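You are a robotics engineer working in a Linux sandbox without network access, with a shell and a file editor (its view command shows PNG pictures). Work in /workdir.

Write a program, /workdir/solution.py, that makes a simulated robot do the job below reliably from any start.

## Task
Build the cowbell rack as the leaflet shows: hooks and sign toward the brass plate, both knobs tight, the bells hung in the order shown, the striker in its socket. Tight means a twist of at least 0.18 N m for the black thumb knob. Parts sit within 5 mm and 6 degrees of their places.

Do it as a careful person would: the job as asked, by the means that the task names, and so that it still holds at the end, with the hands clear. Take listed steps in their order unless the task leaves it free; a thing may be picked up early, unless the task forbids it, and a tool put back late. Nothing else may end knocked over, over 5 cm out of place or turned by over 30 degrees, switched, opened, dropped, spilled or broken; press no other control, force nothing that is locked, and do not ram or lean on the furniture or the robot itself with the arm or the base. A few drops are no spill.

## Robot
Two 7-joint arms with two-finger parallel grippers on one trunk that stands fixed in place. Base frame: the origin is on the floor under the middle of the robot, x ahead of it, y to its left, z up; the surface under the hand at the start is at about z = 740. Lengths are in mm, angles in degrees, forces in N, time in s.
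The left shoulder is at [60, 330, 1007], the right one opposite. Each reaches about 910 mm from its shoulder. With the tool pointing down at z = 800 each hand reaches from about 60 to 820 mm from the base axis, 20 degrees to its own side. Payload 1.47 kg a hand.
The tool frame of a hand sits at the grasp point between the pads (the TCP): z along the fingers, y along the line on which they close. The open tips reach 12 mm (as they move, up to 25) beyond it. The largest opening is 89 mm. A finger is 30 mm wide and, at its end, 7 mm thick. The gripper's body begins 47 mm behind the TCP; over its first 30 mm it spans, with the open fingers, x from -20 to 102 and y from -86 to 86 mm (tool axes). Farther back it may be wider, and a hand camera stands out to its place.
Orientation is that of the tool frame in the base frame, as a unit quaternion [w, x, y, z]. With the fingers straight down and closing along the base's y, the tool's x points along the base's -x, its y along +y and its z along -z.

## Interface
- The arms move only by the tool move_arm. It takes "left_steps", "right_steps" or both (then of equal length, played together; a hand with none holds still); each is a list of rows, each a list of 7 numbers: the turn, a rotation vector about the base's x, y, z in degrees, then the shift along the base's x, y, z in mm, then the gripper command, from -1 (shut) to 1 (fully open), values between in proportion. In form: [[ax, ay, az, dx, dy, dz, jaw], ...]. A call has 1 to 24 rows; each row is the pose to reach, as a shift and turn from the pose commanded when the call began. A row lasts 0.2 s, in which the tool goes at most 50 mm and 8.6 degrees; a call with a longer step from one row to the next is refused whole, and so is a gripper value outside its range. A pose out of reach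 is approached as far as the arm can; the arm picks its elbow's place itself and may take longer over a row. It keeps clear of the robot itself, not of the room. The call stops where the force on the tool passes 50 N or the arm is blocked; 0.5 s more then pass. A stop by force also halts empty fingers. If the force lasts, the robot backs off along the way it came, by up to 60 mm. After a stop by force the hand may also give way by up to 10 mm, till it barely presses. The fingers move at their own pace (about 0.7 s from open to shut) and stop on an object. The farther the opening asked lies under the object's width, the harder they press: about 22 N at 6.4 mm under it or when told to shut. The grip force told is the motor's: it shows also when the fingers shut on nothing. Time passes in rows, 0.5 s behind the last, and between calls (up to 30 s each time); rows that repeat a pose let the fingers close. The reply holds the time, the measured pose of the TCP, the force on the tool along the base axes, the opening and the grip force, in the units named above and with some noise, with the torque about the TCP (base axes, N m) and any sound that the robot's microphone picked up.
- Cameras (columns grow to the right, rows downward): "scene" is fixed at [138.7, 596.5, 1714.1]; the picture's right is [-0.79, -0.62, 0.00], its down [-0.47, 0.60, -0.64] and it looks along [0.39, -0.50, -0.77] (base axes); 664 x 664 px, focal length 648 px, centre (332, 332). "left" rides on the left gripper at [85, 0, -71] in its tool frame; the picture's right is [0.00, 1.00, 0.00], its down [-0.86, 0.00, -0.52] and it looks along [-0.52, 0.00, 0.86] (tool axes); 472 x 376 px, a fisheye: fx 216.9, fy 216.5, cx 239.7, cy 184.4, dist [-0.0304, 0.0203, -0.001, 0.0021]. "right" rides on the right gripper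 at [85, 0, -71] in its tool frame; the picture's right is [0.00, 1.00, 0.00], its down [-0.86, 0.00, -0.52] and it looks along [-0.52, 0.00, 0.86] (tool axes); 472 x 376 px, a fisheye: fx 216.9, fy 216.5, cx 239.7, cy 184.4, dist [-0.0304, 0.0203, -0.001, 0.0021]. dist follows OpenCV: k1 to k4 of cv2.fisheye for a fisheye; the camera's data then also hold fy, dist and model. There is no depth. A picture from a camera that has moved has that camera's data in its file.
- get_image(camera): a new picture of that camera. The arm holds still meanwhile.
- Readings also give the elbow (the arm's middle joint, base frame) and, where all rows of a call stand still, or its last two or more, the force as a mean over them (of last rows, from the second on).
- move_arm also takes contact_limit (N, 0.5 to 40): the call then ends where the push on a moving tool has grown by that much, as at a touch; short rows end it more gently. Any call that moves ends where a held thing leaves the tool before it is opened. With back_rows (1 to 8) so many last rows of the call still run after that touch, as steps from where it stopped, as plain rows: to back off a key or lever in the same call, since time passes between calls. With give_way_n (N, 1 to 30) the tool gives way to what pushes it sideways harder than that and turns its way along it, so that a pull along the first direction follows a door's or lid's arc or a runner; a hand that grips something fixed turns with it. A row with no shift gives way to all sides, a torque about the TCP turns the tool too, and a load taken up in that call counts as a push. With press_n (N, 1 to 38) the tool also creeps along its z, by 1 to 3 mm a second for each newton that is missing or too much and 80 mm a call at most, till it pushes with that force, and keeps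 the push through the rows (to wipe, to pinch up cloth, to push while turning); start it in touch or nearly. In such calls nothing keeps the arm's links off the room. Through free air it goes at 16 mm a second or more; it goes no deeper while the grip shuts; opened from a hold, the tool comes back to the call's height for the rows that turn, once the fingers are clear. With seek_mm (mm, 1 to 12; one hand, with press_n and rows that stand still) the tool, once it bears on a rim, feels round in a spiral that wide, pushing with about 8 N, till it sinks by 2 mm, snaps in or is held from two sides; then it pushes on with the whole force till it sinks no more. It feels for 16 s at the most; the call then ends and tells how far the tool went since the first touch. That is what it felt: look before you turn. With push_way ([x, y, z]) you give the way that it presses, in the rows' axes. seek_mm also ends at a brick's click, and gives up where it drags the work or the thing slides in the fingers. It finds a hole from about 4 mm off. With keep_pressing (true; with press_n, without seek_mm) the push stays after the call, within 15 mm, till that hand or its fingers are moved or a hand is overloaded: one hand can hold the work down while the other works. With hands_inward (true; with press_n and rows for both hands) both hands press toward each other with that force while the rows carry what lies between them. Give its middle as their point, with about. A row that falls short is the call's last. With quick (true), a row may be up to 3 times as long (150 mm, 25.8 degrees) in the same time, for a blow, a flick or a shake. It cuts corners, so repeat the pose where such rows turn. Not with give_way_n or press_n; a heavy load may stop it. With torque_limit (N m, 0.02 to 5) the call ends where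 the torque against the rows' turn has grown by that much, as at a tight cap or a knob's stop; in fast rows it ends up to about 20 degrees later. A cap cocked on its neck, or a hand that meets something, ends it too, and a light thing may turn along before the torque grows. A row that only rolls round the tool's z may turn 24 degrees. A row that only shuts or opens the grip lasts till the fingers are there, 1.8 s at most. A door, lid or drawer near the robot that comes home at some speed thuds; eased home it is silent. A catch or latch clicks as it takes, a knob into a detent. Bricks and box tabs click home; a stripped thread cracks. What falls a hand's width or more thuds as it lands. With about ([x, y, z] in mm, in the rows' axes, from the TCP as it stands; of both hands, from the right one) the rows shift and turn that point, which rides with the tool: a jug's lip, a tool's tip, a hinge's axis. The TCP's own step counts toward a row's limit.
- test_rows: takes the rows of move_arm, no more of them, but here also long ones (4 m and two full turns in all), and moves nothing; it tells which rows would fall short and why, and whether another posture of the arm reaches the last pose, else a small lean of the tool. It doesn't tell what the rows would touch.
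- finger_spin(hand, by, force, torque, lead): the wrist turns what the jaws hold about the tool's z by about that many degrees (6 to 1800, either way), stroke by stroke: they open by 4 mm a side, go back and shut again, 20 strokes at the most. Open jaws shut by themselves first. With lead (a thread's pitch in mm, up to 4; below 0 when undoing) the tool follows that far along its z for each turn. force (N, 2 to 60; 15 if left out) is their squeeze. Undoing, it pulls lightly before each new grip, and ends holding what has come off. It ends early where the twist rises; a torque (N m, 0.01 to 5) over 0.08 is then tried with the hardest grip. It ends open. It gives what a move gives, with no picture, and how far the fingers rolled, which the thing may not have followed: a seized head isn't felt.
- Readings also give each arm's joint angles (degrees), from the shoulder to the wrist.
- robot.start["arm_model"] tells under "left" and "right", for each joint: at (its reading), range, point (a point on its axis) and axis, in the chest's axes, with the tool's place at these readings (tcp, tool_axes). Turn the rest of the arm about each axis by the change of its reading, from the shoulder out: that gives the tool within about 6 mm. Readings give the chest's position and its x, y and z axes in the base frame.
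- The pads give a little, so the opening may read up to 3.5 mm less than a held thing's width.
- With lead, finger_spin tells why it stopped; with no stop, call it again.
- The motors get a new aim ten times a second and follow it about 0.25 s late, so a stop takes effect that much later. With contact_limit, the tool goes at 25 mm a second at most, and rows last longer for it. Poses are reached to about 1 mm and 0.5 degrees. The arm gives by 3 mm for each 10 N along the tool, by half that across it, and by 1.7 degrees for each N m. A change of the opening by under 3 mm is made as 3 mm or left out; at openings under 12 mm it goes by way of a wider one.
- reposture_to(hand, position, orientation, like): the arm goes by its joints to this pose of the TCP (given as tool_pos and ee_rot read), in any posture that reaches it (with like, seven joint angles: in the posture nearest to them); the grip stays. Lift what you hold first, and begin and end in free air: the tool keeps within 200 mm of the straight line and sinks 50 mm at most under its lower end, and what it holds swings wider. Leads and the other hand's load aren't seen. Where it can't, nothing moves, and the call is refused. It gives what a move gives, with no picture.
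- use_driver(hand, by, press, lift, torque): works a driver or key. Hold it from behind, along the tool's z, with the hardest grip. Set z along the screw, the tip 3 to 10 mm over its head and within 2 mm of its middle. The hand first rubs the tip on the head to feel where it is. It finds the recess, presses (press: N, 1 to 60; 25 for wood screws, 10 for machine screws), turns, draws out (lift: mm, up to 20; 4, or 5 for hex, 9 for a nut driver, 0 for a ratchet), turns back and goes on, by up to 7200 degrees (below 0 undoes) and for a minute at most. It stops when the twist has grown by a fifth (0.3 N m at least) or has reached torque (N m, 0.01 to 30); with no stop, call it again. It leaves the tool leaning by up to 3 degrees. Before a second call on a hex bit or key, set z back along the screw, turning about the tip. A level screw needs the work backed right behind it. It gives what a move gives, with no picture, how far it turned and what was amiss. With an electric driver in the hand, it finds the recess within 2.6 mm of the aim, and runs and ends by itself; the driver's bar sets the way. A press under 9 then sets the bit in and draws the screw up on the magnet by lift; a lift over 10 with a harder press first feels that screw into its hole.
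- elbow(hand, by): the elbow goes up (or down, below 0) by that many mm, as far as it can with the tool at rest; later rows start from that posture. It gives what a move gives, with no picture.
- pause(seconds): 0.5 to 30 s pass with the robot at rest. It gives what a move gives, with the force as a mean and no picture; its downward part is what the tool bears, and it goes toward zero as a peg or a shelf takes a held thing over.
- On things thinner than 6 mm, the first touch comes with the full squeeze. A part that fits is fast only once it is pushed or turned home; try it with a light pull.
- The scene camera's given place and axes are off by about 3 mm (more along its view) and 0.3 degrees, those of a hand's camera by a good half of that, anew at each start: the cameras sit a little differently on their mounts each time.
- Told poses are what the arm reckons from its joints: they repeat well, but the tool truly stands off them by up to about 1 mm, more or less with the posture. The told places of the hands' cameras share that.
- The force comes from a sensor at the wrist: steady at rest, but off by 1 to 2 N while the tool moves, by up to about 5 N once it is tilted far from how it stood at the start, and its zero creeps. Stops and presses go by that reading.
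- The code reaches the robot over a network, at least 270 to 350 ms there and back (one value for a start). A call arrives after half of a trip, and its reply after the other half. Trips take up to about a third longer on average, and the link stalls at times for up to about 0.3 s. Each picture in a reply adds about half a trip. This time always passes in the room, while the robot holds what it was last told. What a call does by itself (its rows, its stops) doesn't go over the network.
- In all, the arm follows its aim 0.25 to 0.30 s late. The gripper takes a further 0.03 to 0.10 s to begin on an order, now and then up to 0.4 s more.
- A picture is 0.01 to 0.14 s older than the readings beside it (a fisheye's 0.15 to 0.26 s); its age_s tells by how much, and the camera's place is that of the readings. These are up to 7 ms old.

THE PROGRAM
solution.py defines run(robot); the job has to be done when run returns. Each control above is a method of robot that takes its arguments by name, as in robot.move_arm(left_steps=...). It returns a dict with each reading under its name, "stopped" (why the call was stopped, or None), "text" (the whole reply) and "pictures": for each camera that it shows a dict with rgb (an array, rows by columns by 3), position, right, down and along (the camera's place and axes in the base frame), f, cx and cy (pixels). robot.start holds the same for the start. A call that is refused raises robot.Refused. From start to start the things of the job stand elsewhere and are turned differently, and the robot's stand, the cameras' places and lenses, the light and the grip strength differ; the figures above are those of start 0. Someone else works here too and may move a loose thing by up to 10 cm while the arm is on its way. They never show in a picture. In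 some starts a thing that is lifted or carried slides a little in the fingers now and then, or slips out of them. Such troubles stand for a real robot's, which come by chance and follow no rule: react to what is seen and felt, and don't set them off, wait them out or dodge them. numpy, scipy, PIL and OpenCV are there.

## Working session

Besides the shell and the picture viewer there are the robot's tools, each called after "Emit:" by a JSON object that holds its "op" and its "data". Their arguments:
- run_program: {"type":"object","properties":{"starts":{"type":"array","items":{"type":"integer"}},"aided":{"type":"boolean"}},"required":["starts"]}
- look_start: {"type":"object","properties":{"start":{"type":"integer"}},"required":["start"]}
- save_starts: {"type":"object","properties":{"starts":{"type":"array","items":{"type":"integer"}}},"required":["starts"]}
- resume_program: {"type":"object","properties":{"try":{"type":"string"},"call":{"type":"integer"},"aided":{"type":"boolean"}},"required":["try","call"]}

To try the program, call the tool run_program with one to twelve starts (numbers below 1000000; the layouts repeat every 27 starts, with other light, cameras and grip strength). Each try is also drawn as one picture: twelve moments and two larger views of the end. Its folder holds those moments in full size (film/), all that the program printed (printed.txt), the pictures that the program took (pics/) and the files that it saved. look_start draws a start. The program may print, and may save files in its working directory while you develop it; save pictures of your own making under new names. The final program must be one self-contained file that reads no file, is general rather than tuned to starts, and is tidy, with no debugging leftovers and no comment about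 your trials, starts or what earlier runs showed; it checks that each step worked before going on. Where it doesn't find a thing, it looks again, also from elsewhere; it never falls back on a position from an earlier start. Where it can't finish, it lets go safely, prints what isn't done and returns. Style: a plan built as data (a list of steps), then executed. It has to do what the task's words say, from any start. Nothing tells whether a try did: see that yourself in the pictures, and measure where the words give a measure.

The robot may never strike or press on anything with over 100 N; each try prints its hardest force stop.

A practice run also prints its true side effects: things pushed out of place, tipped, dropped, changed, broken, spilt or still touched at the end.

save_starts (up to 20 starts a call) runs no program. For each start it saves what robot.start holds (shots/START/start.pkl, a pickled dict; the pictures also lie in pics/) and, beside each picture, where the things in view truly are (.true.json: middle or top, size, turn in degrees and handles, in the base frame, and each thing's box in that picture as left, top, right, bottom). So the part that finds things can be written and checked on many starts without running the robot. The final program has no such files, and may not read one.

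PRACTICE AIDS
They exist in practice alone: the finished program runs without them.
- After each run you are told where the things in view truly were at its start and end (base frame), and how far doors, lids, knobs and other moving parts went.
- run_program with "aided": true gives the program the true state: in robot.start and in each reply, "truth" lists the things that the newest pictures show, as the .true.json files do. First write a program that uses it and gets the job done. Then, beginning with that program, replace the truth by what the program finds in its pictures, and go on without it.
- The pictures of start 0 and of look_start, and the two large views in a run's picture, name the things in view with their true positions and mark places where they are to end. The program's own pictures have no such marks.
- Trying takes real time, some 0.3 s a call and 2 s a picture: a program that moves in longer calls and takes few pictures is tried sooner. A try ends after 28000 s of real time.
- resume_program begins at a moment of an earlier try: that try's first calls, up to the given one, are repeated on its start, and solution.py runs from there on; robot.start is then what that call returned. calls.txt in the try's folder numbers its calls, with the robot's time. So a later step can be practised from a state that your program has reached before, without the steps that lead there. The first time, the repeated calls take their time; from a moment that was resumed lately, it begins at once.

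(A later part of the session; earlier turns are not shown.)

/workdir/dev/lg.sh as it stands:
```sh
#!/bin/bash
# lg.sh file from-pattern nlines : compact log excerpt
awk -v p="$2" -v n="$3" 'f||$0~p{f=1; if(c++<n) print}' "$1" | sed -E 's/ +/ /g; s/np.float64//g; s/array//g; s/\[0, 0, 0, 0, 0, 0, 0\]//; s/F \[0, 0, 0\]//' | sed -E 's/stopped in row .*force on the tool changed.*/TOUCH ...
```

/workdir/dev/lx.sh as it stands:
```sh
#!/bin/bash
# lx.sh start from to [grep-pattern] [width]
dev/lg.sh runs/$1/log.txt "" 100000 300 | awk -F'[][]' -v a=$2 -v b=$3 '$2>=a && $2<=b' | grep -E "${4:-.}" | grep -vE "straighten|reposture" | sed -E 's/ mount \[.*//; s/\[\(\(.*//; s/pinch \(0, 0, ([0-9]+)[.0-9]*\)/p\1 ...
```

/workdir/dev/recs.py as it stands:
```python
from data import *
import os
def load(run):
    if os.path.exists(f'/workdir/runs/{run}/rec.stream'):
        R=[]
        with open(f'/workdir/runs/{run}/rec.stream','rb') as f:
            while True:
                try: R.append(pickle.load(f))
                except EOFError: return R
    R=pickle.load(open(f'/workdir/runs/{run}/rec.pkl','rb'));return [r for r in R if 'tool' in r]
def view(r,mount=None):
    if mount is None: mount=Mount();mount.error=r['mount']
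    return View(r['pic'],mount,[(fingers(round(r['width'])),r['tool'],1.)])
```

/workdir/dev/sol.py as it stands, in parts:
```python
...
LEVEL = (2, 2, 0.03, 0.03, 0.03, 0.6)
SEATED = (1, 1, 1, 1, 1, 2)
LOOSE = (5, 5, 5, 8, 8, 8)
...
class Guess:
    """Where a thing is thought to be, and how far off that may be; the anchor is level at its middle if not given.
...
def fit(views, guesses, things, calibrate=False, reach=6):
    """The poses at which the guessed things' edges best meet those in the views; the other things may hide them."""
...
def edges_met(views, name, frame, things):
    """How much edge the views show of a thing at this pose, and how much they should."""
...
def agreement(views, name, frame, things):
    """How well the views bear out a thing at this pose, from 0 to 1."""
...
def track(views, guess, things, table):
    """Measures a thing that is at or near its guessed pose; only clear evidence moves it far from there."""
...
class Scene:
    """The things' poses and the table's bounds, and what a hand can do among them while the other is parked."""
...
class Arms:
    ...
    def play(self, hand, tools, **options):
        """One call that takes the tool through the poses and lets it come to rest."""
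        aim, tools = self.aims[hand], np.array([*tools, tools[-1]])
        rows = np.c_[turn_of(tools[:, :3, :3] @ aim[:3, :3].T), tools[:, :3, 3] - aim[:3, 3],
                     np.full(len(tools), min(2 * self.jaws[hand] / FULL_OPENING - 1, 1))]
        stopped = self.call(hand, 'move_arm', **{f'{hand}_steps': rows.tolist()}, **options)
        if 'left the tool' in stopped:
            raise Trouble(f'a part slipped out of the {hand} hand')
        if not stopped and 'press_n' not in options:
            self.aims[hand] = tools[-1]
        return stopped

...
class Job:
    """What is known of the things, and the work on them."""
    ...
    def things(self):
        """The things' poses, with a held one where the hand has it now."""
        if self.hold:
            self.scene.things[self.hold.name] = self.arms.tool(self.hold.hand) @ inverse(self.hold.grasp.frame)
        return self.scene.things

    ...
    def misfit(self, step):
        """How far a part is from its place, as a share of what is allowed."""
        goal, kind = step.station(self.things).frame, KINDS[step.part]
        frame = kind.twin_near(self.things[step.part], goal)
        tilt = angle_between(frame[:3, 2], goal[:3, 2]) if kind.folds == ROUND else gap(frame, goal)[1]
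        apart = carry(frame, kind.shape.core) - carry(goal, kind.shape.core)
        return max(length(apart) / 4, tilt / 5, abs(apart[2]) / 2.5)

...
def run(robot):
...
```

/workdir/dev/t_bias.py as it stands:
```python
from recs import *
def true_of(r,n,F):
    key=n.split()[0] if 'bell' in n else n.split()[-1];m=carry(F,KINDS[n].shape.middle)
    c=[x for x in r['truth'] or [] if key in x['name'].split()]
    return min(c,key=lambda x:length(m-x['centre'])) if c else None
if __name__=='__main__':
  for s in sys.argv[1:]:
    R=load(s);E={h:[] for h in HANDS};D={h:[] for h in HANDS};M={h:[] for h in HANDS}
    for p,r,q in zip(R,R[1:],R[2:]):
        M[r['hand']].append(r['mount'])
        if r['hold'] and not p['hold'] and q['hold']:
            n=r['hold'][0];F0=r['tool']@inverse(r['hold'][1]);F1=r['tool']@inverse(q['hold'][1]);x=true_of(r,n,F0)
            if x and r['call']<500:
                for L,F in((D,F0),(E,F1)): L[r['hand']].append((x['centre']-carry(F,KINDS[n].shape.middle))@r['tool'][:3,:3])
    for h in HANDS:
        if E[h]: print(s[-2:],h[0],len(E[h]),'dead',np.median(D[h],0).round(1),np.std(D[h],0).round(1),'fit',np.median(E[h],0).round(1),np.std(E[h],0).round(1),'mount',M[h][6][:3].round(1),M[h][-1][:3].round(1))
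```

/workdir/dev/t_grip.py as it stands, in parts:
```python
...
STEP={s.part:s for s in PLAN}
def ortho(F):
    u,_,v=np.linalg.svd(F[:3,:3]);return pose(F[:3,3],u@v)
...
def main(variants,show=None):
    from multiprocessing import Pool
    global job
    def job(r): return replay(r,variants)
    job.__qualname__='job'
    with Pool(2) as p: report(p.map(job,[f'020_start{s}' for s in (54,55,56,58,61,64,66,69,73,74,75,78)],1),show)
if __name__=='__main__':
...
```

```bash
cd /workdir && for s in 54 55 56 58 61 64 66 69 73 74 75 78; do echo "== $s"; grep -E "stroke|contact_limit': 25|slide" runs/020_start$s/log.txt | sed -E "s/ +/ /g; s/\{'contact_limit': 25\}//; s/move_arm //; s/ T \[.*\] w [0-9.]+//; s/ [0-9]+s\]/]/" | cut -c1-150 | head -24; done
```

```text
== 54
[28] slide [677.2 20.1 740. ] [ 0. 0. -75.6] -> [643.8 11.5 740. ] [ 0. 0. -83.3]
[28] stroke right [ 708.3 -150.7 797. 14.4 0. -0. ] [-60.2 -13.9]
[34] right  [ 652.8 -162.4 803.1] F [9.4, 3.9, 3.4] 
[176] finger_spin left {'by': 1080, 'force': 20, 'lead': 1.0, 'torque': 0.25} [656.2 179.2 958.7] F [0.0, -0.4, 0.0] {'fingers rolled': 1060.0, 'strok
[177] finger_spin left {'by': 1080, 'force': 20, 'lead': 1.0, 'torque': 0.25} [656.7 179.7 955.6] F [0.0, -0.7, 0.2] {'fingers rolled': 910.0, 'stroke
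[178] finger_spin left {'by': 1080, 'force': 20, 'lead': 1.0, 'torque': 0.25} [656.6 180.4 955.3] F [-0.1, -0.3, 0.2] the twist at the wrist rose to t
[228] finger_spin right {'by': 1080, 'force': 20, 'lead': 1.0, 'torque': 0.25} [ 690.6 -153.2 959.1] F [0.4, 0.0, 0.0] {'fingers rolled': 1070.0, 'str
[229] finger_spin right {'by': 1080, 'force': 20, 'lead': 1.0, 'torque': 0.25} [ 688.7 -152.8 958.6] F [0.5, -0.3, 0.1] {'fingers rolled': 900.0, 'str
[230] finger_spin right {'by': 1080, 'force': 20, 'lead': 1.0, 'torque': 0.25} [ 689.4 -155.3 958.7] F [0.4, -0.1, -0.1] the twist at the wrist rose t
== 55
[28] slide [817. 14.8 740. ] [ 0. 0. -82.2] -> [664. -6.2 740.1] [ 0. 0. -89.8]
[91] stroke right [ 822. -159.4 800. 97.8 4.4 -19.5] [-93.8 -12.1]
[97] right  [ 786.3 -165.2 808.7] F [0.2, -0.2, -0.1] stopped in row 12 (right hand): the force on the tool changed by as much as was asked; the comma
[106] stroke right [ 797.4 -162.9 799.8 93.5 3.4 -14.6] [-69.1 -8.1]
[112] right  [ 741.2 -169.9 808.4] F [0.2, -0.1, 0.2] stopped in row 19 (right hand): the force on the tool changed by as much as was asked; the comma
[121] stroke left [851. 171.1 794.7 -4.2 -5. -24.5] [-75.1 -6.3]
[129] left  [791.3 172.7 813.4] F [1.2, 0.9, -0.8] stopped in row 20 (left hand): the force on the tool changed by as much as was asked; the commanded
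[137] stroke right [ 752.2 -167. 799.1 94. 2.3 -9.7] [-71.7 -9. ]
[145] right  [ 716.2 -171.5 807.7] F [0.6, -0.2, 0.0] stopped in row 14 (right hand): the force on the tool changed by as much as was asked; the comma
[153] stroke left [803.2 173.3 794.4 -0.5 -4.3 -19.5] [-53.4 -6.2]
[161] left  [760.4 172.8 808.6] F [16.0, 3.4, 10.8] 
[169] stroke right [ 730.9 -168.9 797. 5.1 0. -0. ] [-77.8 -11.1]
[176] right  [ 657. -184.2 800.2] F [5.5, -4.2, 1.6] 
[184] stroke left [769.9 159.3 793.5 -5.8 -3.6 -14.6] [-53.8 -2.2]
[192] left  [751.1 160.7 801.6] F [1.0, 0.6, -0.3] stopped in row 9 (left hand): the force on the tool changed by as much as was asked; the commanded 
[200] stroke left [756.3 164.2 793.6 -3.4 -3.6 -14.6] [-40. -4.7]
[206] left  [725.7 164.1 804.2] F [13.5, 3.2, 6.9] 
[426] finger_spin left {'by': 1080, 'force': 20, 'lead': 1.0, 'torque': 0.25} [701.2 167.9 960. ] F [-0.5, 0.2, 0.3] {'fingers rolled': 1070.0, 'strok
[427] finger_spin left {'by': 1080, 'force': 20, 'lead': 1.0, 'torque': 0.25} [700.1 166.4 959.2] F [-0.4, 0.4, 0.6] {'fingers rolled': 900.0, 'stroke
[428] finger_spin left {'by': 1080, 'force': 20, 'lead': 1.0, 'torque': 0.25} [700.2 168.2 959. ] F [-0.2, 0.6, 0.7] the twist at the wrist rose to th
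[484] finger_spin right {'by': 1080, 'force': 20, 'lead': 1.0, 'torque': 0.25} [ 702.6 -168.1 959. ] F [0.5, 0.7, 0.2] {'fingers rolled': 1070.0, 'str
[485] finger_spin right {'by': 1080, 'force': 20, 'lead': 1.0, 'torque': 0.25} [ 702.7 -169.6 957.4] F [0.4, 0.6, 0.3] {'fingers rolled': 900.0, 'stro
[486] finger_spin right {'by': 1080, 'force': 20, 'lead': 1.0, 'torque': 0.25} [ 701.9 -167.7 957.5] F [0.6, 0.7, 0.2] the twist at the wrist rose to 
== 56
[139] finger_spin left {'by': 1080, 'force': 20, 'lead': 1.0, 'torque': 0.25} [657. 132. 960.] F [0.3, -0.2, -0.2] {'fingers rolled': 1070.0, 'strokes
[140] finger_spin left {'by': 1080, 'force': 20, 'lead': 1.0, 'torque': 0.25} [655.8 129.6 958.8] F [-0.2, -0.1, 0.4] {'fingers rolled': 900.0, 'strok
[141] finger_spin left {'by': 1080, 'force': 20, 'lead': 1.0, 'torque': 0.25} [655.8 130.1 958.9] F [0.0, 0.0, 0.2] the twist at the wrist rose to the
[190] finger_spin right {'by': 1080, 'force': 20, 'lead': 1.0, 'torque': 0.25} [ 707.5 -202.3 959.9] F [-0.3, 0.2, -0.1] {'fingers rolled': 1070.0, 's
[191] finger_spin right {'by': 1080, 'force': 20, 'lead': 1.0, 'torque': 0.25} [ 704.9 -200.5 958. ] F [-0.4, 0.3, 0.1] {'fingers rolled': 900.0, 'str
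[192] finger_spin right {'by': 1080, 'force': 20, 'lead': 1.0, 'torque': 0.25} [ 705.3 -201.9 957.2] F [-0.5, 0.2, 0.1] the twist at the wrist rose to
== 58
[27] slide [ 728.8 -168.9 740. ] [ -0. -0. -96.] -> [ 634.8 -159.1 740. ] [ 0. 0. -78.6]
[101] stroke right [803.9 -11.6 795.4 -6. 10.2 -22.8] [-94.9 5.1]
[107] right  [767.2 -14.1 813.1] F [-0.5, 0.1, 1.3] stopped in row 14 (right hand): the force on the tool changed by as much as was asked; the command
[116] stroke right [775.2 -3.3 794.8 -1.3 8.6 -18.1] [-94.9 3.9]
[122] right  [741.1 -6.1 809.6] F [-0.7, 0.1, 0.3] stopped in row 13 (right hand): the force on the tool changed by as much as was asked; the commande
[130] stroke left [748.2 7.1 793.9 3.2 -6.6 -13.5] [-93.8 3.5]
[139] left  [697.7 15.4 809.9] F [0.4, 0.5, -0.1] stopped in row 17 (left hand): the force on the tool changed by as much as was asked; the commanded 
[147] stroke right [704. 9.9 793.8 10.5 7.1 -13.2] [-50. 3.9]
[156] right  [664. 11.2 804.5] F [11.6, -1.0, 8.5] 
[164] stroke right [ 696.4 -335.3 797. 15.6 0. -0. ] [-43.7 2. ]
[169] right  [ 657.6 -327.6 801.3] F [7.8, 5.2, 1.8] 
[285] finger_spin left {'by': 1080, 'force': 20, 'lead': 1.0, 'torque': 0.25} [638.1 0.7 960.2] F [-0.4, 1.1, -0.1] {'fingers rolled': 1070.0, 'stroke
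[286] finger_spin left {'by': 1080, 'force': 20, 'lead': 1.0, 'torque': 0.25} [637.8 2.9 957.9] F [-0.1, 0.7, 0.2] {'fingers rolled': 890.0, 'strokes'
[287] finger_spin left {'by': 1080, 'force': 20, 'lead': 1.0, 'torque': 0.25} [637.7 0.7 957.4] F [0.0, 0.6, 0.1] the twist at the wrist rose to the t
[378] finger_spin right {'by': 1080, 'force': 20, 'lead': 1.0, 'torque': 0.25} [ 707. -331.1 959.9] F [-0.4, -0.2, -0.9] {'fingers rolled': 1060.0, 's
[379] finger_spin right {'by': 1080, 'force': 20, 'lead': 1.0, 'torque': 0.25} [ 704.8 -330. 957.7] F [-0.4, -0.4, -0.9] {'fingers rolled': 900.0, 'st
[380] finger_spin right {'by': 1080, 'force': 20, 'lead': 1.0, 'torque': 0.25} [ 704.5 -330.4 957.5] F [-0.3, -0.4, -0.7] the twist at the wrist rose 
== 61
[28] slide [ 648.2 -126. 740. ] [ 0. 0. -88.7] -> [ 628.7 -126.4 740. ] [ 0. 0. -86.2]
[28] stroke left [702.4 44.4 792.8 1.3 -4.2 -9.1] [-32. -0.9]
[36] left  [678.9 46.8 801.2] F [11.1, 0.0, 5.0] 
[170] finger_spin left {'by': 1080, 'force': 20, 'lead': 1.0, 'torque': 0.25} [651.6 42. 960.7] F [-0.7, -0.1, -0.2] {'fingers rolled': 1070.0, 'strok
[171] finger_spin left {'by': 1080, 'force': 20, 'lead': 1.0, 'torque': 0.25} [652.7 41.1 959.7] F [-0.7, -0.4, -0.1] {'fingers rolled': 900.0, 'strok
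[172] finger_spin left {'by': 1080, 'force': 20, 'lead': 1.0, 'torque': 0.25} [653.9 42. 959.5] F [-0.9, -0.6, -0.3] the twist at the wrist rose to th
[238] finger_spin right {'by': 1080, 'force': 20, 'lead': 1.0, 'torque': 0.25} [ 675.9 -292.1 959.3] F [0.4, 0.5, -1.3] {'fingers rolled': 1080.0, 'st
[239] finger_spin right {'by': 1080, 'force': 20, 'lead': 1.0, 'torque': 0.25} [ 674.3 -292.4 957.7] F [0.4, -0.1, -1.3] {'fingers rolled': 900.0, 'st
[240] finger_spin right {'by': 1080, 'force': 20, 'lead': 1.0, 'torque': 0.25} [ 674.4 -291.6 957.6] F [0.4, 0.3, -1.5] the twist at the wrist rose to
== 64
[28] slide [775. -78.5 740. ] [ -0. -0. -91.6] -> [665.5 -75.4 740. ] [ 0. 0. -84.]
[64] stroke left [838.4 89.7 795.1 -1.6 -7.6 -23.8] [-94.6 1.7]
[71] left  [785.1 94.6 815.3] F [-0.2, -0.6, 0.8] stopped in row 18 (left hand): the force on the tool changed by as much as was asked; the commanded 
[80] stroke left [791.3 99.2 794.7 5.9 -6.3 -19. ] [-50.5 -0.1]
[86] left  [750.5 101.6 807.8] F [13.3, 0.6, 7.5] 
[94] stroke right [ 756.9 -248.2 797. 10.8 0. -0. ] [-78.3 -2.3]
[102] right  [ 717.4 -247.9 804.7] F [0.0, 0.3, 0.3] stopped in row 14 (right hand): the force on the tool changed by as much as was asked; the comman
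[110] stroke left [762.9 91.6 793.9 5. -5. -14.1] [-55.5 5.6]
[116] stroke left [762.1 94.5 793.9 5. -5. -14.2] [-55.4 3.2]
[120] left  [736.8 98.6 804.3] F [0.4, 0.2, 0.1] stopped in row 11 (left hand): the force on the tool changed by as much as was asked; the commanded p
[128] stroke right [ 722.7 -252.5 797. 8.5 0. -0. ] [-56. 2.4]
[135] right  [ 673. -247.3 803.6] F [10.3, 3.3, 3.6] 
[144] stroke left [741.9 84.4 793.8 1.6 -5.3 -14. ] [-41.1 10.5]
[151] stroke left [741.7 87. 793.8 1.6 -5.2 -14.1] [-40.8 8. ]
[155] left  [708.5 95.5 803.7] F [10.3, -1.4, 7.5] 
[163] stroke left [717.7 91. 792.8 5.7 -3.6 -9.3] [-17. 7.1]
[169] left  [704.5 97.7 796.7] F [8.5, -2.3, 1.4] 
[268] finger_spin left {'by': 1080, 'force': 20, 'lead': 1.0, 'torque': 0.25} [677.2 87.8 958.1] F [0.0, 0.5, -0.2] {'fingers rolled': 1070.0, 'stroke
[269] finger_spin left {'by': 1080, 'force': 20, 'lead': 1.0, 'torque': 0.25} [676.4 89.1 956. ] F [-0.3, 0.6, 0.0] {'fingers rolled': 900.0, 'strokes
[270] finger_spin left {'by': 1080, 'force': 20, 'lead': 1.0, 'torque': 0.25} [676.4 88.7 954.7] F [-0.1, 0.6, 0.0] the twist at the wrist rose to the
[317] finger_spin right {'by': 1080, 'force': 20, 'lead': 1.0, 'torque': 0.25} [ 717.2 -249.3 965.6] F [0.2, -0.1, 0.7] {'fingers rolled': 1060.0, 'st
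[318] finger_spin right {'by': 1080, 'force': 20, 'lead': 1.0, 'torque': 0.25} [ 718.6 -250.2 964.6] F [0.1, -0.2, 0.7] {'fingers rolled': 900.0, 'str
[319] finger_spin right {'by': 1080, 'force': 20, 'lead': 1.0, 'torque': 0.25} [ 718.3 -246.3 965. ] F [0.1, -0.3, 0.7] the twist at the wrist rose to
== 66
[28] slide [661. 7.9 740. ] [ -0. -0. -106.7] -> [635.2 15.7 740. ] [ -0. -0. -101.6]
[47] stroke left [764.7 151.9 793.3 -16.7 -3.7 -14.5] [-45.1 12.9]
[56] left  [739.2 159.4 805.7] F [0.0, -0.3, -0.4] stopped in row 11 (left hand): the force on the tool changed by as much as was asked; the commanded
[65] stroke left [746.1 161.3 792.3 -13.3 -2.4 -9.7] [-25.5 6.7]
[72] left  [727. 167.2 800.6] F [10.6, -2.3, 3.9] 
[244] finger_spin left {'by': 1080, 'force': 20, 'lead': 1.0, 'torque': 0.25} [701.3 172.7 959.1] F [-0.1, 0.0, -0.9] {'fingers rolled': 1080.0, 'stro
[245] finger_spin left {'by': 1080, 'force': 20, 'lead': 1.0, 'torque': 0.25} [700.9 172.2 957.6] F [-0.2, 0.0, -1.0] {'fingers rolled': 890.0, 'strok
[246] finger_spin left {'by': 1080, 'force': 20, 'lead': 1.0, 'torque': 0.25} [701.1 174.1 956.9] F [-0.1, 0.0, -0.8] the twist at the wrist rose to t
[292] finger_spin right {'by': 1080, 'force': 20, 'lead': 1.0, 'torque': 0.25} [ 637. -155.4 960.2] F [-0.2, 0.1, -0.2] {'fingers rolled': 1050.0, 'st
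[293] finger_spin right {'by': 1080, 'force': 20, 'lead': 1.0, 'torque': 0.25} [ 636.6 -155.8 957.7] F [-0.2, 0.0, -0.2] {'fingers rolled': 910.0, 'st
[294] finger_spin right {'by': 1080, 'force': 20, 'lead': 1.0, 'torque': 0.25} [ 635.7 -155.9 957.4] F [-0.3, 0.1, -0.5] the twist at the wrist rose t
== 69
[28] slide [684.4 13.8 740. ] [ 0. 0. -82.1] -> [657.7 10.1 740. ] [ 0. 0. -87.2]
[49] stroke right [ 696.1 -159.3 797. 7.9 0. -0. ] [-46.6 -5.8]
[55] right  [ 677.9 -161.9 803.7] F [0.0, -0.7, 0.1] stopped in row 8 (right hand): the force on the tool changed by as much as was asked; the command
[63] stroke right [ 680. -161.7 797. 5.3 0. -0. ] [-30.8 -2.7]
[69] right  [ 656.2 -164.1 803.6] F [10.6, 1.4, 3.4] 
[185] finger_spin left {'by': 1080, 'force': 20, 'lead': 1.0, 'torque': 0.25} [685.4 174.8 959. ] F [0.5, 0.5, -0.1] {'fingers rolled': 1080.0, 'strok
[186] finger_spin left {'by': 1080, 'force': 20, 'lead': 1.0, 'torque': 0.25} [686.4 174.6 957.8] F [0.6, 0.7, -0.4] {'fingers rolled': 890.0, 'stroke
[187] finger_spin left {'by': 1080, 'force': 20, 'lead': 1.0, 'torque': 0.25} [687. 175.8 957.6] F [0.9, 0.3, -0.5] the twist at the wrist rose to the
[234] finger_spin right {'by': 1080, 'force': 20, 'lead': 1.0, 'torque': 0.25} [ 698.3 -156.5 958.6] F [0.0, -0.3, -0.4] {'fingers rolled': 1060.0, 's
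[235] finger_spin right {'by': 1080, 'force': 20, 'lead': 1.0, 'torque': 0.25} [ 697.1 -157.6 955.1] F [0.2, -0.1, -0.3] {'fingers rolled': 910.0, 'st
[236] finger_spin right {'by': 1080, 'force': 20, 'lead': 1.0, 'torque': 0.25} [ 697. -158.3 955.6] F [0.2, 0.0, -0.6] the twist at the wrist rose to 
== 73
[28] slide [ 713.1 -138.9 740. ] [ 0. 0. -88.2] -> [ 656.1 -140.7 740. ] [ 0. 0. -78.1]
[48] stroke left [765.6 32.7 793.9 1.8 -6. -13.7] [-91.4 -5.5]
[59] left  [707.5 36. 810.6] F [-0.5, -0.1, 0.2] stopped in row 20 (left hand): the force on the tool changed by as much as was asked; the commanded p
[67] stroke left [711.9 40.3 792.8 10.4 -4.2 -9.1] [-38.6 -5.4]
[74] left  [683.3 40.3 802.1] F [11.3, 3.0, 6.3] 
[82] stroke right [ 704.2 -308.4 797. 13.9 0. -0. ] [-28.9 -5.7]
[89] right  [ 681.5 -310.5 804.2] F [10.7, 3.5, 2.8] 
[97] stroke left [691.4 36.4 792.8 11. -4.4 -9. ] [-18.2 -0.9]
[104] left  [678.5 38. 796.9] F [7.7, -0.1, 2.2] 
[291] finger_spin left {'by': 1080, 'force': 20, 'lead': 1.0, 'torque': 0.25} [651.9 28.5 959.7] F [0.0, 0.1, 0.3] {'fingers rolled': 1060.0, 'strokes
[292] finger_spin left {'by': 1080, 'force': 20, 'lead': 1.0, 'torque': 0.25} [651. 31.3 958.9] F [-0.3, 0.2, 0.3] {'fingers rolled': 900.0, 'strokes'
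[293] finger_spin left {'by': 1080, 'force': 20, 'lead': 1.0, 'torque': 0.25} [650.6 30.6 959.4] F [-0.1, 0.0, 0.2] the twist at the wrist rose to the
[342] finger_spin right {'by': 1080, 'force': 20, 'lead': 1.0, 'torque': 0.25} [ 721.3 -300. 959.6] F [-0.3, 0.2, -1.0] {'fingers rolled': 1060.0, 'st
[343] finger_spin right {'by': 1080, 'force': 20, 'lead': 1.0, 'torque': 0.25} [ 722.3 -301.7 957.9] F [-0.7, 0.5, -1.1] {'fingers rolled': 900.0, 'st
[344] finger_spin right {'by': 1080, 'force': 20, 'lead': 1.0, 'torque': 0.25} [ 721.5 -299.6 957.7] F [-0.5, 0.7, -1.3] the twist at the wrist rose t
== 74
[28] slide [650.3 61.3 740. ] [ 0. 0. 94.7] -> [630.9 59.7 740. ] [ 0. 0. 92.2]
[28] stroke right [ 677.6 -105.1 790. 4.7 0. -0. ] [-31.9 -2.5]
[36] right  [ 652.8 -108.9 796.3] F [9.9, 0.6, 3.4] 
[160] finger_spin right {'by': 1080, 'force': 20, 'lead': 1.0, 'torque': 0.25} [ 625.8 -110.1 963.4] F [0.0, 0.0, 0.4] {'fingers rolled': 1050.0, 'str
[161] finger_spin right {'by': 1080, 'force': 20, 'lead': 1.0, 'torque': 0.25} [ 624.1 -111.8 962.8] F [0.0, 0.1, 0.3] {'fingers rolled': 910.0, 'stro
[162] finger_spin right {'by': 1080, 'force': 20, 'lead': 1.0, 'torque': 0.25} [ 623.7 -111.8 962. ] F [-0.1, 0.0, 0.1] the twist at the wrist rose to
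[205] finger_spin left {'by': 1080, 'force': 20, 'lead': 1.0, 'torque': 0.25} [615.3 224.3 958.9] F [-0.1, -0.1, -0.7] {'fingers rolled': 1050.0, 'str
[206] finger_spin left {'by': 1080, 'force': 20, 'lead': 1.0, 'torque': 0.25} [613.2 224.4 956.9] F [-0.1, 0.0, -0.6] {'fingers rolled': 910.0, 'strok
[207] finger_spin left {'by': 1080, 'force': 20, 'lead': 1.0, 'torque': 0.25} [613.8 224.9 956.1] F [-0.2, -0.2, -0.6] the twist at the wrist rose to 
== 75
[28] slide [ 697.8 -149.3 739.9] [ 0. 0. 68.8] -> [ 609.7 -115.2 739.9] [ 0. 0. 81.4]
[49] stroke right [766. 0.6 794.7 68.8 8.8 -18. ] [-89.5 31.7]
[59] right  [730.6 7.7 807.2] F [0.5, -0.6, -1.1] stopped in row 14 (right hand): the force on the tool changed by as much as was asked; the commanded
[68] stroke left [ 739.3 17.3 792.7 -106.3 -6.3 -13.6] [-90.1 29.8]
[76] left  [702.1 32.1 808.2] F [0.1, -0.1, 0.0] stopped in row 14 (left hand): the force on the tool changed by as much as was asked; the commanded p
[84] stroke left [768.1 25.7 801.4 -10.1 -8. -18.3] [-56.4 17. ]
[89] left  [722.6 40.2 816.9] F [-1.7, 0.6, 2.7] stopped in row 16 (left hand): the force on the tool passed its limit at 50 N (the readings are from 
[98] stroke right [ 650.6 -298.4 790. -5.1 0. -0. ] [-57.5 16.3]
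[105] right  [ 628. -292.1 796.8] F [1.3, 0.4, 0.1] stopped in row 10 (right hand): the force on the tool changed by as much as was asked; the command
[113] stroke left [678.5 32.9 790. -8.8 0. -0. ] [-35.3 16.7]
[120] left  [658.7 46.2 795.8] F [0.1, 0.0, 0.0] stopped in row 9 (left hand): the force on the tool changed by as much as was asked; the commanded po
[128] stroke right [ 628.7 -294.6 790. -5.4 0. -0. ] [-35.7 12.5]
[136] right  [ 604.5 -286. 795.6] F [0.9, 0.2, -0.3] stopped in row 11 (right hand): the force on the tool changed by as much as was asked; the comman
[427] finger_spin right {'by': 1080, 'force': 20, 'lead': 1.0, 'torque': 0.25} [ 568.6 -289.4 959.3] F [0.0, 0.0, -0.1] {'stops so far': '1, the harde
[428] finger_spin right {'by': 1080, 'force': 20, 'lead': 1.0, 'torque': 0.25} [ 566.8 -286.8 957.4] F [-0.1, 0.1, -0.1] {'stops so far': '1, the hard
[429] finger_spin right {'by': 1080, 'force': 20, 'lead': 1.0, 'torque': 0.25} [ 566.9 -287.4 957.5] F [0.2, 0.0, 0.0] the twist at the wrist rose to 
[474] finger_spin left {'by': 1080, 'force': 20, 'lead': 1.0, 'torque': 0.25} [625.1 43. 959.1] F [-0.3, -0.2, -0.1] {'stops so far': '1, the hardest 
[475] finger_spin left {'by': 1080, 'force': 20, 'lead': 1.0, 'torque': 0.25} [625. 40.6 957. ] F [-0.3, -0.3, 0.1] {'stops so far': '1, the hardest a
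[476] finger_spin left {'by': 1080, 'force': 20, 'lead': 1.0, 'torque': 0.25} [624.7 42.7 956.5] F [-0.3, -0.2, 0.0] the twist at the wrist rose to th
== 78
[28] slide [691.4 43.8 740. ] [ -0. -0. -94.2] -> [664.5 45.7 740. ] [ -0. -0. -94.2]
[28] stroke left [761.6 207.2 792.5 -4.2 -1.8 -9.8] [-31.9 2.3]
[36] left  [736.8 210.7 801.9] F [11.5, -0.1, 4.6] 
[45] stroke right [ 666.6 -128.2 797. -1.1 0. -0. ] [-31.7 1.6]
[53] right  [ 642. -128.4 802.8] F [11.0, -0.9, 3.4] 
[154] finger_spin left {'by': 1080, 'force': 20, 'lead': 1.0, 'torque': 0.25} [708.4 209.8 960.1] F [-0.8, -0.2, -0.8] {'fingers rolled': 1080.0, 'str
[155] finger_spin left {'by': 1080, 'force': 20, 'lead': 1.0, 'torque': 0.25} [707.4 207.3 957.6] F [-0.6, 0.0, -0.8] {'fingers rolled': 890.0, 'strok
[156] finger_spin left {'by': 1080, 'force': 20, 'lead': 1.0, 'torque': 0.25} [708.4 209.3 956.5] F [-0.5, -0.1, -0.6] the twist at the wrist rose to 
[201] finger_spin right {'by': 1080, 'force': 20, 'lead': 1.0, 'torque': 0.25} [ 685.9 -126.1 959.8] F [-0.4, -0.1, -0.2] {'fingers rolled': 1070.0, '
[202] finger_spin right {'by': 1080, 'force': 20, 'lead': 1.0, 'torque': 0.25} [ 686.8 -127.6 958.8] F [-0.2, 0.3, -0.3] {'fingers rolled': 900.0, 'st
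[203] finger_spin right {'by': 1080, 'force': 20, 'lead': 1.0, 'torque': 0.25} [ 685.4 -124.6 958.5] F [-0.4, 0.2, -0.3] the twist at the wrist rose t
```

```bash
cd /workdir && grep -n "STEP" runs/020_start78/log.txt | head -20; dev/lx.sh 020_start78 210 250 . 200 | tail -32; for s in 54 55 56 58 61 64 66 69 73 74 75; do echo "== $s"; awk '/STEP sign/{f=1} /STEP red/{f=0} f' runs/020_start$s/log.txt | grep -E "contact_limit': 6|seek|TROUBLE|inspect" | sed -E "s/ +/ /g; s/move_arm //; s/ [0-9]+s\]/]/; s/'push_way.*\} /} /" | cut -c1-170 | head -8; done
```

```text
36:[61 818s] STEP first post
50:[85 1031s] STEP second post
64:[110 1250s] STEP beam
90:[139 1501s] STEP first knob
107:[163 2471s] STEP second knob
134:[210 3717s] STEP sign
149:[232 3924s] STEP red bell
171:[270 4298s] STEP yellow bell
186:[295 4507s] STEP green bell
201:[321 4734s] STEP white bell
219:[347 4928s] STEP striker
233:[371 5132s] STEP review
[210] misfit second knob 0.38 [168.5 -1.2 17.2] [-0.1 0.1 120.1]
[210] inspect second knob True 0.71 | d[-0.5 -0.2 0.8] yaw -85 tilt 0
[210] STEP sign
[210] plan sign left pinch (-30, 0, 34) from [722.6 429.4 791.4 -3.1 -1.1 -20 ] to [698.7 79.4 979.4 -94.2 -19.9 1.5] 
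[215] track sign 1 0.89 [758.3 426 740 ] [0 0 -2.9] moved [-0.6 -1.3 0 ] [0 0 0.2] | d[0.7 0 0 ] yaw -3 tilt 0
[217] mv left {'cl': 5} [721.9 426.9 791.4] F [-0.5, 0.6, -0.5] T [-0.1, -0.08, -0.05] w 29.7 
[220] track sign 1 0.89 [758.4 425.4 769.5] [0.1 0.6 -2.9] moved [0.1 0 -0.2] [0 0.4 0 ] | d[1.3 -0.4 0.5] yaw -3 tilt 0
[220] hold sign | d[1.3 -0.4 0.5] yaw -3 tilt 0
[220] plan sign held left pinch (-30, 0, 34) from [722.4 427.2 821.2 -2.9 -1 -19.8] to [698.8 79.7 979.3 -94.3 -20.4 1.5] 
[223] track sign 1 0.89 [658.9 46 956.4] [-0.8 -0.8 -94 ] moved [0.1 1.4 1.7] [-0.9 0 0 ] | d[0.1 -1.5 -1.4] yaw -94 tilt 1
[223] track beam 1 0.75 [695.9 43.2 910 ] [0 0 -94.3] moved [-0.1 0.1 0 ] [0 0 -0.1] | d[-0.5 -0.8 -0.5] yaw -94 tilt 0
[223] hold sign | d[0.1 -1.6 -1.4] yaw -94 tilt 1 beam | d[-1 -0.8 -0.5] yaw -94 tilt 0
[225] mv left {'cl': 3} [698.9 78.2 1003.8] F [-0.6, 0.6, -1.3] T [-0.13, -0.09, 0.01] w 12.1 
[226] mv left {'cl': 6} [699.1 79.6 981.8] F [-1, 0.4, -0.6] T [-0.09, -0.09, 0.03] w 12.1 TOUCH
[229] misfit sign 0.00 [0 0 18] [0 0 0]
[232] misfit sign 0.24 [0.4 0 18.6] [0.3 -0.2 -0.5]
[232] inspect sign True 0.61 | d[0 -1 3.4] yaw -95 tilt 4
[232] STEP red bell
[232] plan red bell right p68 from [662.9 -272 826.5 59.5 0 0 ] to [532 32 826.5 -30 0 0 ] RELAY
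[237] track red bell 1 0.00 [662.4 -272 740 ] [0 0 -30.4] moved [-0.5 0 0 ] [0 0 0.2] | d[79.6 -50 0.5] yaw -32 tilt 0
[237] TROUBLE the red bell is not where it was 
[237] FIND red bell
[244] track red bell 2 0.00 [667.5 156.8 842.5] [0 0 -94.2] moved [0 0 0] [0 0 0] | d[74.6 -478.8 -102 ] yaw -32 tilt 0
[244] search red bell 2 0.82 [741.6 -321.8 740 ] [0 0 148.5] | d[0.4 -0.2 0.5] yaw -32 tilt 0
[244] misfit red bell 123.76 [360.8 72.2 -170.1] [0 0 -117.3]
[244] plan red bell right p68 from [738.2 -327.4 826.7 58.5 34.1 -20.9] to [660.9 157.3 929.2 -4.2 -3 -39.9] 
[248] track red bell 1 0.78 [742 -322.1 740 ] [0 0 148.5] moved [0.4 -0.3 0 ] [0 0 -0] | d[0 0.1 0.5] yaw -32 tilt 0
[250] mv right {'cl': 5} [738.9 -328 826.9] F [-0.6, -0.2, -0.1] T [0.03, -0.09, -0.05] w 44.9 
== 54
[256] left {'contact_limit': 6} [671.2 42.3 980. ] F [-0.3, 0.3, 3.5] T [-0.16, -0.06, -0.03] w 12.1 
[263] inspect sign True 0.79 | truth d[ 0.4 -1.4 0.2] yaw -84.0 tilt 0
== 55
[518] TROUBLE a part slipped out of the left hand [(array([627.2, 467. , 858.5]), [18.3, 29.0, -27.9, 104.1, -16.2, 46.8, 75.8], 0.0)] 
[542] left {'contact_limit': 6} [700.2 10.7 978.5] F [0.2, 0.8, 2.9] T [-0.24, -0.06, -0.03] w 12.0 
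[549] inspect sign True 0.79 | truth d[ 0.9 -0.6 0. ] yaw -89.0 tilt 0
== 56
[217] left {'contact_limit': 6} [681.6 -29.3 983.9] F [-0.1, -0.6, 0.6] T [0.11, -0.01, -0.02] w 12.0 stopped in row 9 (left hand): the force on the tool changed by as mu
[218] left {'press_n': 10, 'seek_mm': 4, } [679.6 -27.9 978.5] F [0.3, -0.3, 1.0] T [0.02, 0.0, -0.07] w 12.0 stopped in row 2 (left hand): it sank and bears again, or is
[225] inspect sign True 0.78 | truth d[-1.2 1.2 0.1] yaw -82.0 tilt 0
== 58
[423] right {'contact_limit': 6} [ 672.7 -164. 980.7] F [-0.5, -0.6, -0.4] T [0.08, 0.01, 0.02] w 12.0 stopped in row 9 (right hand): the force on the tool changed by as 
[430] inspect sign True 0.72 | truth d[0.3 0.1 0.4] yaw -78.0 tilt 0
== 61
[284] right {'contact_limit': 6} [ 663.9 -124.4 980.8] F [-0.2, 0.2, 0.0] T [-0.06, 0.0, 0.02] w 12.1 stopped in row 9 (right hand): the force on the tool changed by as m
[291] inspect sign True 0.78 | truth d[0.5 0.1 0.3] yaw -86.0 tilt 0
== 64
[330] TROUBLE the left hand finds no clear way [] 
[340] TROUBLE a part slipped out of the left hand [(array([552.7, 179.9, 921.9]), [10.2, 10.9, 4.4, 111.4, 7.0, 57.7, 4.3], 0.0)] 
[373] TROUBLE the right arm fell short [(array([ 360.4, -227.7, 1001.1]), [-58.5, -94.1, 49.1, 145.6, 56.7, 94.9, -89.8], 30.0)] t: 1212.6 left_tool_pos: [330.2, 449.9, 1
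[374] TROUBLE the right arm was stopped on its way [(array([ 360.3, -227.5, 1000.9]), [-58.4, -94.1, 49.2, 145.6, 56.7, 94.8, -89.5], 30.0)] 
[375] TROUBLE the right arm was stopped on its way [(array([ 360.4, -227.4, 1000.9]), [-58.3, -94.0, 49.2, 145.6, 56.6, 94.7, -89.4], 30.0)] 
[376] TROUBLE the right arm was stopped on its way [(array([ 360.4, -227.5, 1000.9]), [-58.3, -93.9, 49.2, 145.6, 56.6, 94.6, -89.4], 30.0)] 
[377] TROUBLE the right arm was stopped on its way [(array([ 360.4, -227.5, 1000.9]), [-58.3, -93.9, 49.2, 145.6, 56.6, 94.6, -89.4], 30.0)] 
[380] TROUBLE the right arm fell short [(array([ 360.4, -227.5, 1000.9]), [-58.3, -93.9, 49.2, 145.6, 56.6, 94.6, -89.4], 30.0)] t: 1231.7 left_tool_pos: [330.1, 449.9, 1
== 66
[315] TROUBLE the sign has slid in the fingers [(array([ 634.2, 37.5, 1018.8]), [-2.3, 33.3, 28.5, 72.6, 15.2, 72.4, -83.9], 12.0)] 
[349] right {'contact_limit': 6} [666.9 5.5 980.1] F [-1.1, 0.1, 4.0] T [-0.18, 0.01, -0.02] w 12.0 
[358] inspect sign True 0.72 | truth d[0.9 0.4 0.2] yaw -101.0 tilt 0
[523] inspect sign True 0.00 | truth d[0.8 0.5 2.6] yaw -101.0 tilt 0
[523] inspect red bell False 0.38 | truth d[-0.3 5.4 -1.1] yaw -101.0 tilt 0
== 69
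[259] left {'contact_limit': 6} [691. 16. 984.8] F [0.5, 0.7, -1.0] T [-0.17, 0.14, -0.07] w 12.1 stopped in row 8 (left hand): the force on the tool changed by as much a
[260] left {'press_n': 10, 'seek_mm': 4, } [689.2 17.9 979. ] F [1.1, 0.3, -1.1] T [-0.14, 0.13, -0.06] w 12.1 stopped in row 2 (left hand): it sank and bears again, or i
[267] inspect sign True 0.64 | truth d[-0.6 -1. 0.2] yaw -88.0 tilt 0
[402] inspect sign True 0.73 | truth d[-0.4 -1.1 0.5] yaw -88.0 tilt 0
[402] inspect red bell True 0.74 | truth d[-0.6 -1.3 0.1] yaw 92.0 tilt 0
[402] inspect yellow bell True 0.82 | truth d[-0.3 -1.1 -0.1] yaw 92.0 tilt 0
[402] inspect green bell True 0.79 | truth d[-0.4 -1.2 0.3] yaw 92.0 tilt 0
[402] inspect white bell True 0.72 | truth d[-0.4 -0.7 -0.7] yaw -88.0 tilt 1
== 73
[390] right {'contact_limit': 6} [ 686.2 -136.6 980. ] F [-0.9, 0.9, 3.8] T [-0.12, -0.04, 0.0] w 12.0 
[397] inspect sign True 0.71 | truth d[-0.4 1.8 0.5] yaw -78.0 tilt 0
== 74
[229] left {'contact_limit': 6} [617.8 56.1 987. ] F [-0.1, 0.2, -0.8] T [-0.05, -0.04, 0.02] w 11.9 stopped in row 9 (left hand): the force on the tool changed by as muc
[236] inspect sign True 0.80 | truth d[ 0.1 -0.5 0.6] yaw 92.0 tilt 0
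== 75
[498] left {'contact_limit': 6} [ 598.2 -116.1 978.7] F [-0.3, -0.1, 3.3] T [0.12, -0.02, 0.02] w 12.0 {'stops so far': '1, the hardest at 50 N'}
[507] inspect sign True 0.81 | truth d[ 0.4 -0.6 0.4] yaw 81.0 tilt 0
```

```bash
cd /workdir && cat > dev/t_insp.py <<'EOF'
"""Replays the real inspections: SEATED fit against a LOOSE track."""
from recs import *
from t_bias import true_of
from t_grip import ortho,STEP
import re
def job(run):
    R={r['call']:r for r in load(run)};calls=sorted(R);out=[]
    for m in re.finditer(r'\[(\d+) \d+s\]\s+inspect (\w+ ?\w*) (True|False)',open(f'/workdir/runs/{run}/log.txt').read()):
        c,n=int(m[1]),m[2]
        if c not in R or c>520: continue
        i=calls.index(c);rs=[R[calls[i-1]],R[c]];T={k:ortho(f) for k,f in R[c]['things'].items()};st=STEP[n]
        V=[view(r) for r in rs];t0=time.time()
        F,B=fit(V,[Guess(n,T[n],SEATED),Guess(st.bearer,T[st.bearer],LEVEL)],T,reach=3);a=agreement(V,n,F,T);e0=edges_met(V,n,F,T)[0]
        G,b=track(V,Guess(n,F,LOOSE),T,R[c]['table']);e1=edges_met(V,n,G,T)[0]
        j=Job.__new__(Job);j.hold=None;j.scene=Scene({**T,st.bearer:B},None);ms=[]
        for f in (F,G): j.scene.things[n]=f;ms.append(j.misfit(st))
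        x=true_of(R[c],n,F)
        out.append(f"{run[-2:]} {c} {n:12s} {m[3][0]} {a:.2f} {b:.2f} e{e1/max(e0,1):.2f} misfit {ms[0]:.2f} {ms[1]:.2f} tilt {x and x['tilt']} {time.time()-t0:.0f}s" if ms[1]>.8 or a<.56 or b>a+.05 else None)
    return out
from multiprocessing import Pool
import time
with Pool(2) as p:
    L=sum(p.map(job,[f'020_start{s}' for s in (54,55,56,58,61,64,66,69,73,74,75,78)],1),[]);print(len(L));print('\n'.join(l for l in L if l))
EOF
cd dev && OMP_NUM_THREADS=1 OPENBLAS_NUM_THREADS=1 timeout 570 python t_insp.py
```

```text
167
54 416 second knob  T 0.72 0.78 e1.05 misfit 0.15 1.46 tilt 1 0s
54 416 sign         T 0.65 0.71 e1.15 misfit 0.44 1.16 tilt 1 0s
54 416 yellow bell  F 0.50 0.81 e2.20 misfit 0.32 1.38 tilt 1 0s
54 421 yellow bell  F 0.44 0.55 e1.50 misfit 0.35 1.58 tilt 1 0s
54 445 yellow bell  F 0.77 0.78 e1.00 misfit 1.49 1.43 tilt 1 0s
56 375 second knob  F 0.02 0.01 e0.58 misfit 0.22 0.42 tilt 1 0s
56 380 second knob  T 0.66 0.68 e0.63 misfit 0.36 0.87 tilt 1 0s
56 380 red bell     T 0.00 0.00 e0.00 misfit 0.39 0.39 tilt 1 0s
56 380 striker      T 0.87 0.89 e1.04 misfit 0.24 1.09 tilt 0 0s
58 386 second knob  T 0.65 0.68 e1.05 misfit 0.53 0.83 tilt 0 0s
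61 379 green bell   T 0.69 0.71 e1.02 misfit 0.42 0.93 tilt 0 0s
61 436 first knob   T 0.56 0.72 e1.82 misfit 0.51 1.28 tilt 1 0s
61 436 sign         T 0.41 0.71 e2.70 misfit 0.70 1.75 tilt 1 0s
61 436 red bell     T 0.63 0.70 e1.19 misfit 0.54 0.43 tilt 1 0s
64 391 first knob   T 0.76 0.78 e1.03 misfit 0.14 0.90 tilt 0 0s
64 391 second knob  T 0.71 0.79 e1.57 misfit 0.40 1.55 tilt 0 0s
64 516 white bell   T 0.64 0.66 e0.86 misfit 0.57 0.83 tilt 1 0s
66 127 second post  T 0.72 0.79 e1.26 misfit 0.56 0.30 tilt 0 0s
66 410 yellow bell  T 0.76 0.77 e1.01 misfit 0.74 1.30 tilt 0 0s
66 518 first knob   T 0.69 0.75 e1.00 misfit 0.22 1.31 tilt 0 0s
66 518 second knob  T 0.70 0.74 e1.18 misfit 0.46 1.12 tilt 0 0s
66 518 sign         F 0.48 0.50 e0.95 misfit 0.36 0.63 tilt 0 0s
69 397 second knob  T 0.73 0.77 e1.21 misfit 0.44 1.11 tilt 0 0s
69 397 sign         F 0.48 0.47 e0.93 misfit 0.44 0.41 tilt 0 0s
74 432 first knob   F 0.54 0.57 e0.50 misfit 0.74 0.70 tilt 0 0s
74 437 second knob  T 0.00 0.00 e0.00 misfit 0.96 0.96 tilt 0 0s
74 437 sign         T 0.85 0.91 e1.11 misfit 0.30 1.75 tilt 0 0s
74 437 white bell   T 0.00 0.00 e0.00 misfit 0.72 0.72 tilt 0 0s
74 437 striker      T 0.00 0.00 e0.00 misfit 0.39 0.39 tilt 0 0s
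75 435 first knob   T 0.67 0.70 e1.00 misfit 0.33 0.83 tilt 0 0s
78 375 first knob   T 0.73 0.76 e1.05 misfit 0.17 0.88 tilt 0 0s
78 375 second knob  T 0.68 0.72 e1.00 misfit 0.39 1.68 tilt 0 0s
78 375 sign         T 0.69 0.81 e1.44 misfit 0.35 1.33 tilt 4 0s
```

```bash
cd /workdir && python -c "
import cv2,numpy as np
a=cv2.imread('runs/020_start78/i232_sign.jpg');b=cv2.imread('runs/020_start78/i375_sign.jpg');print(a.shape,b.shape)
cv2.imwrite('/tmp/v.png',np.vstack([a,b]))"
```

```text
(472, 1416, 3) (472, 1416, 3)
```

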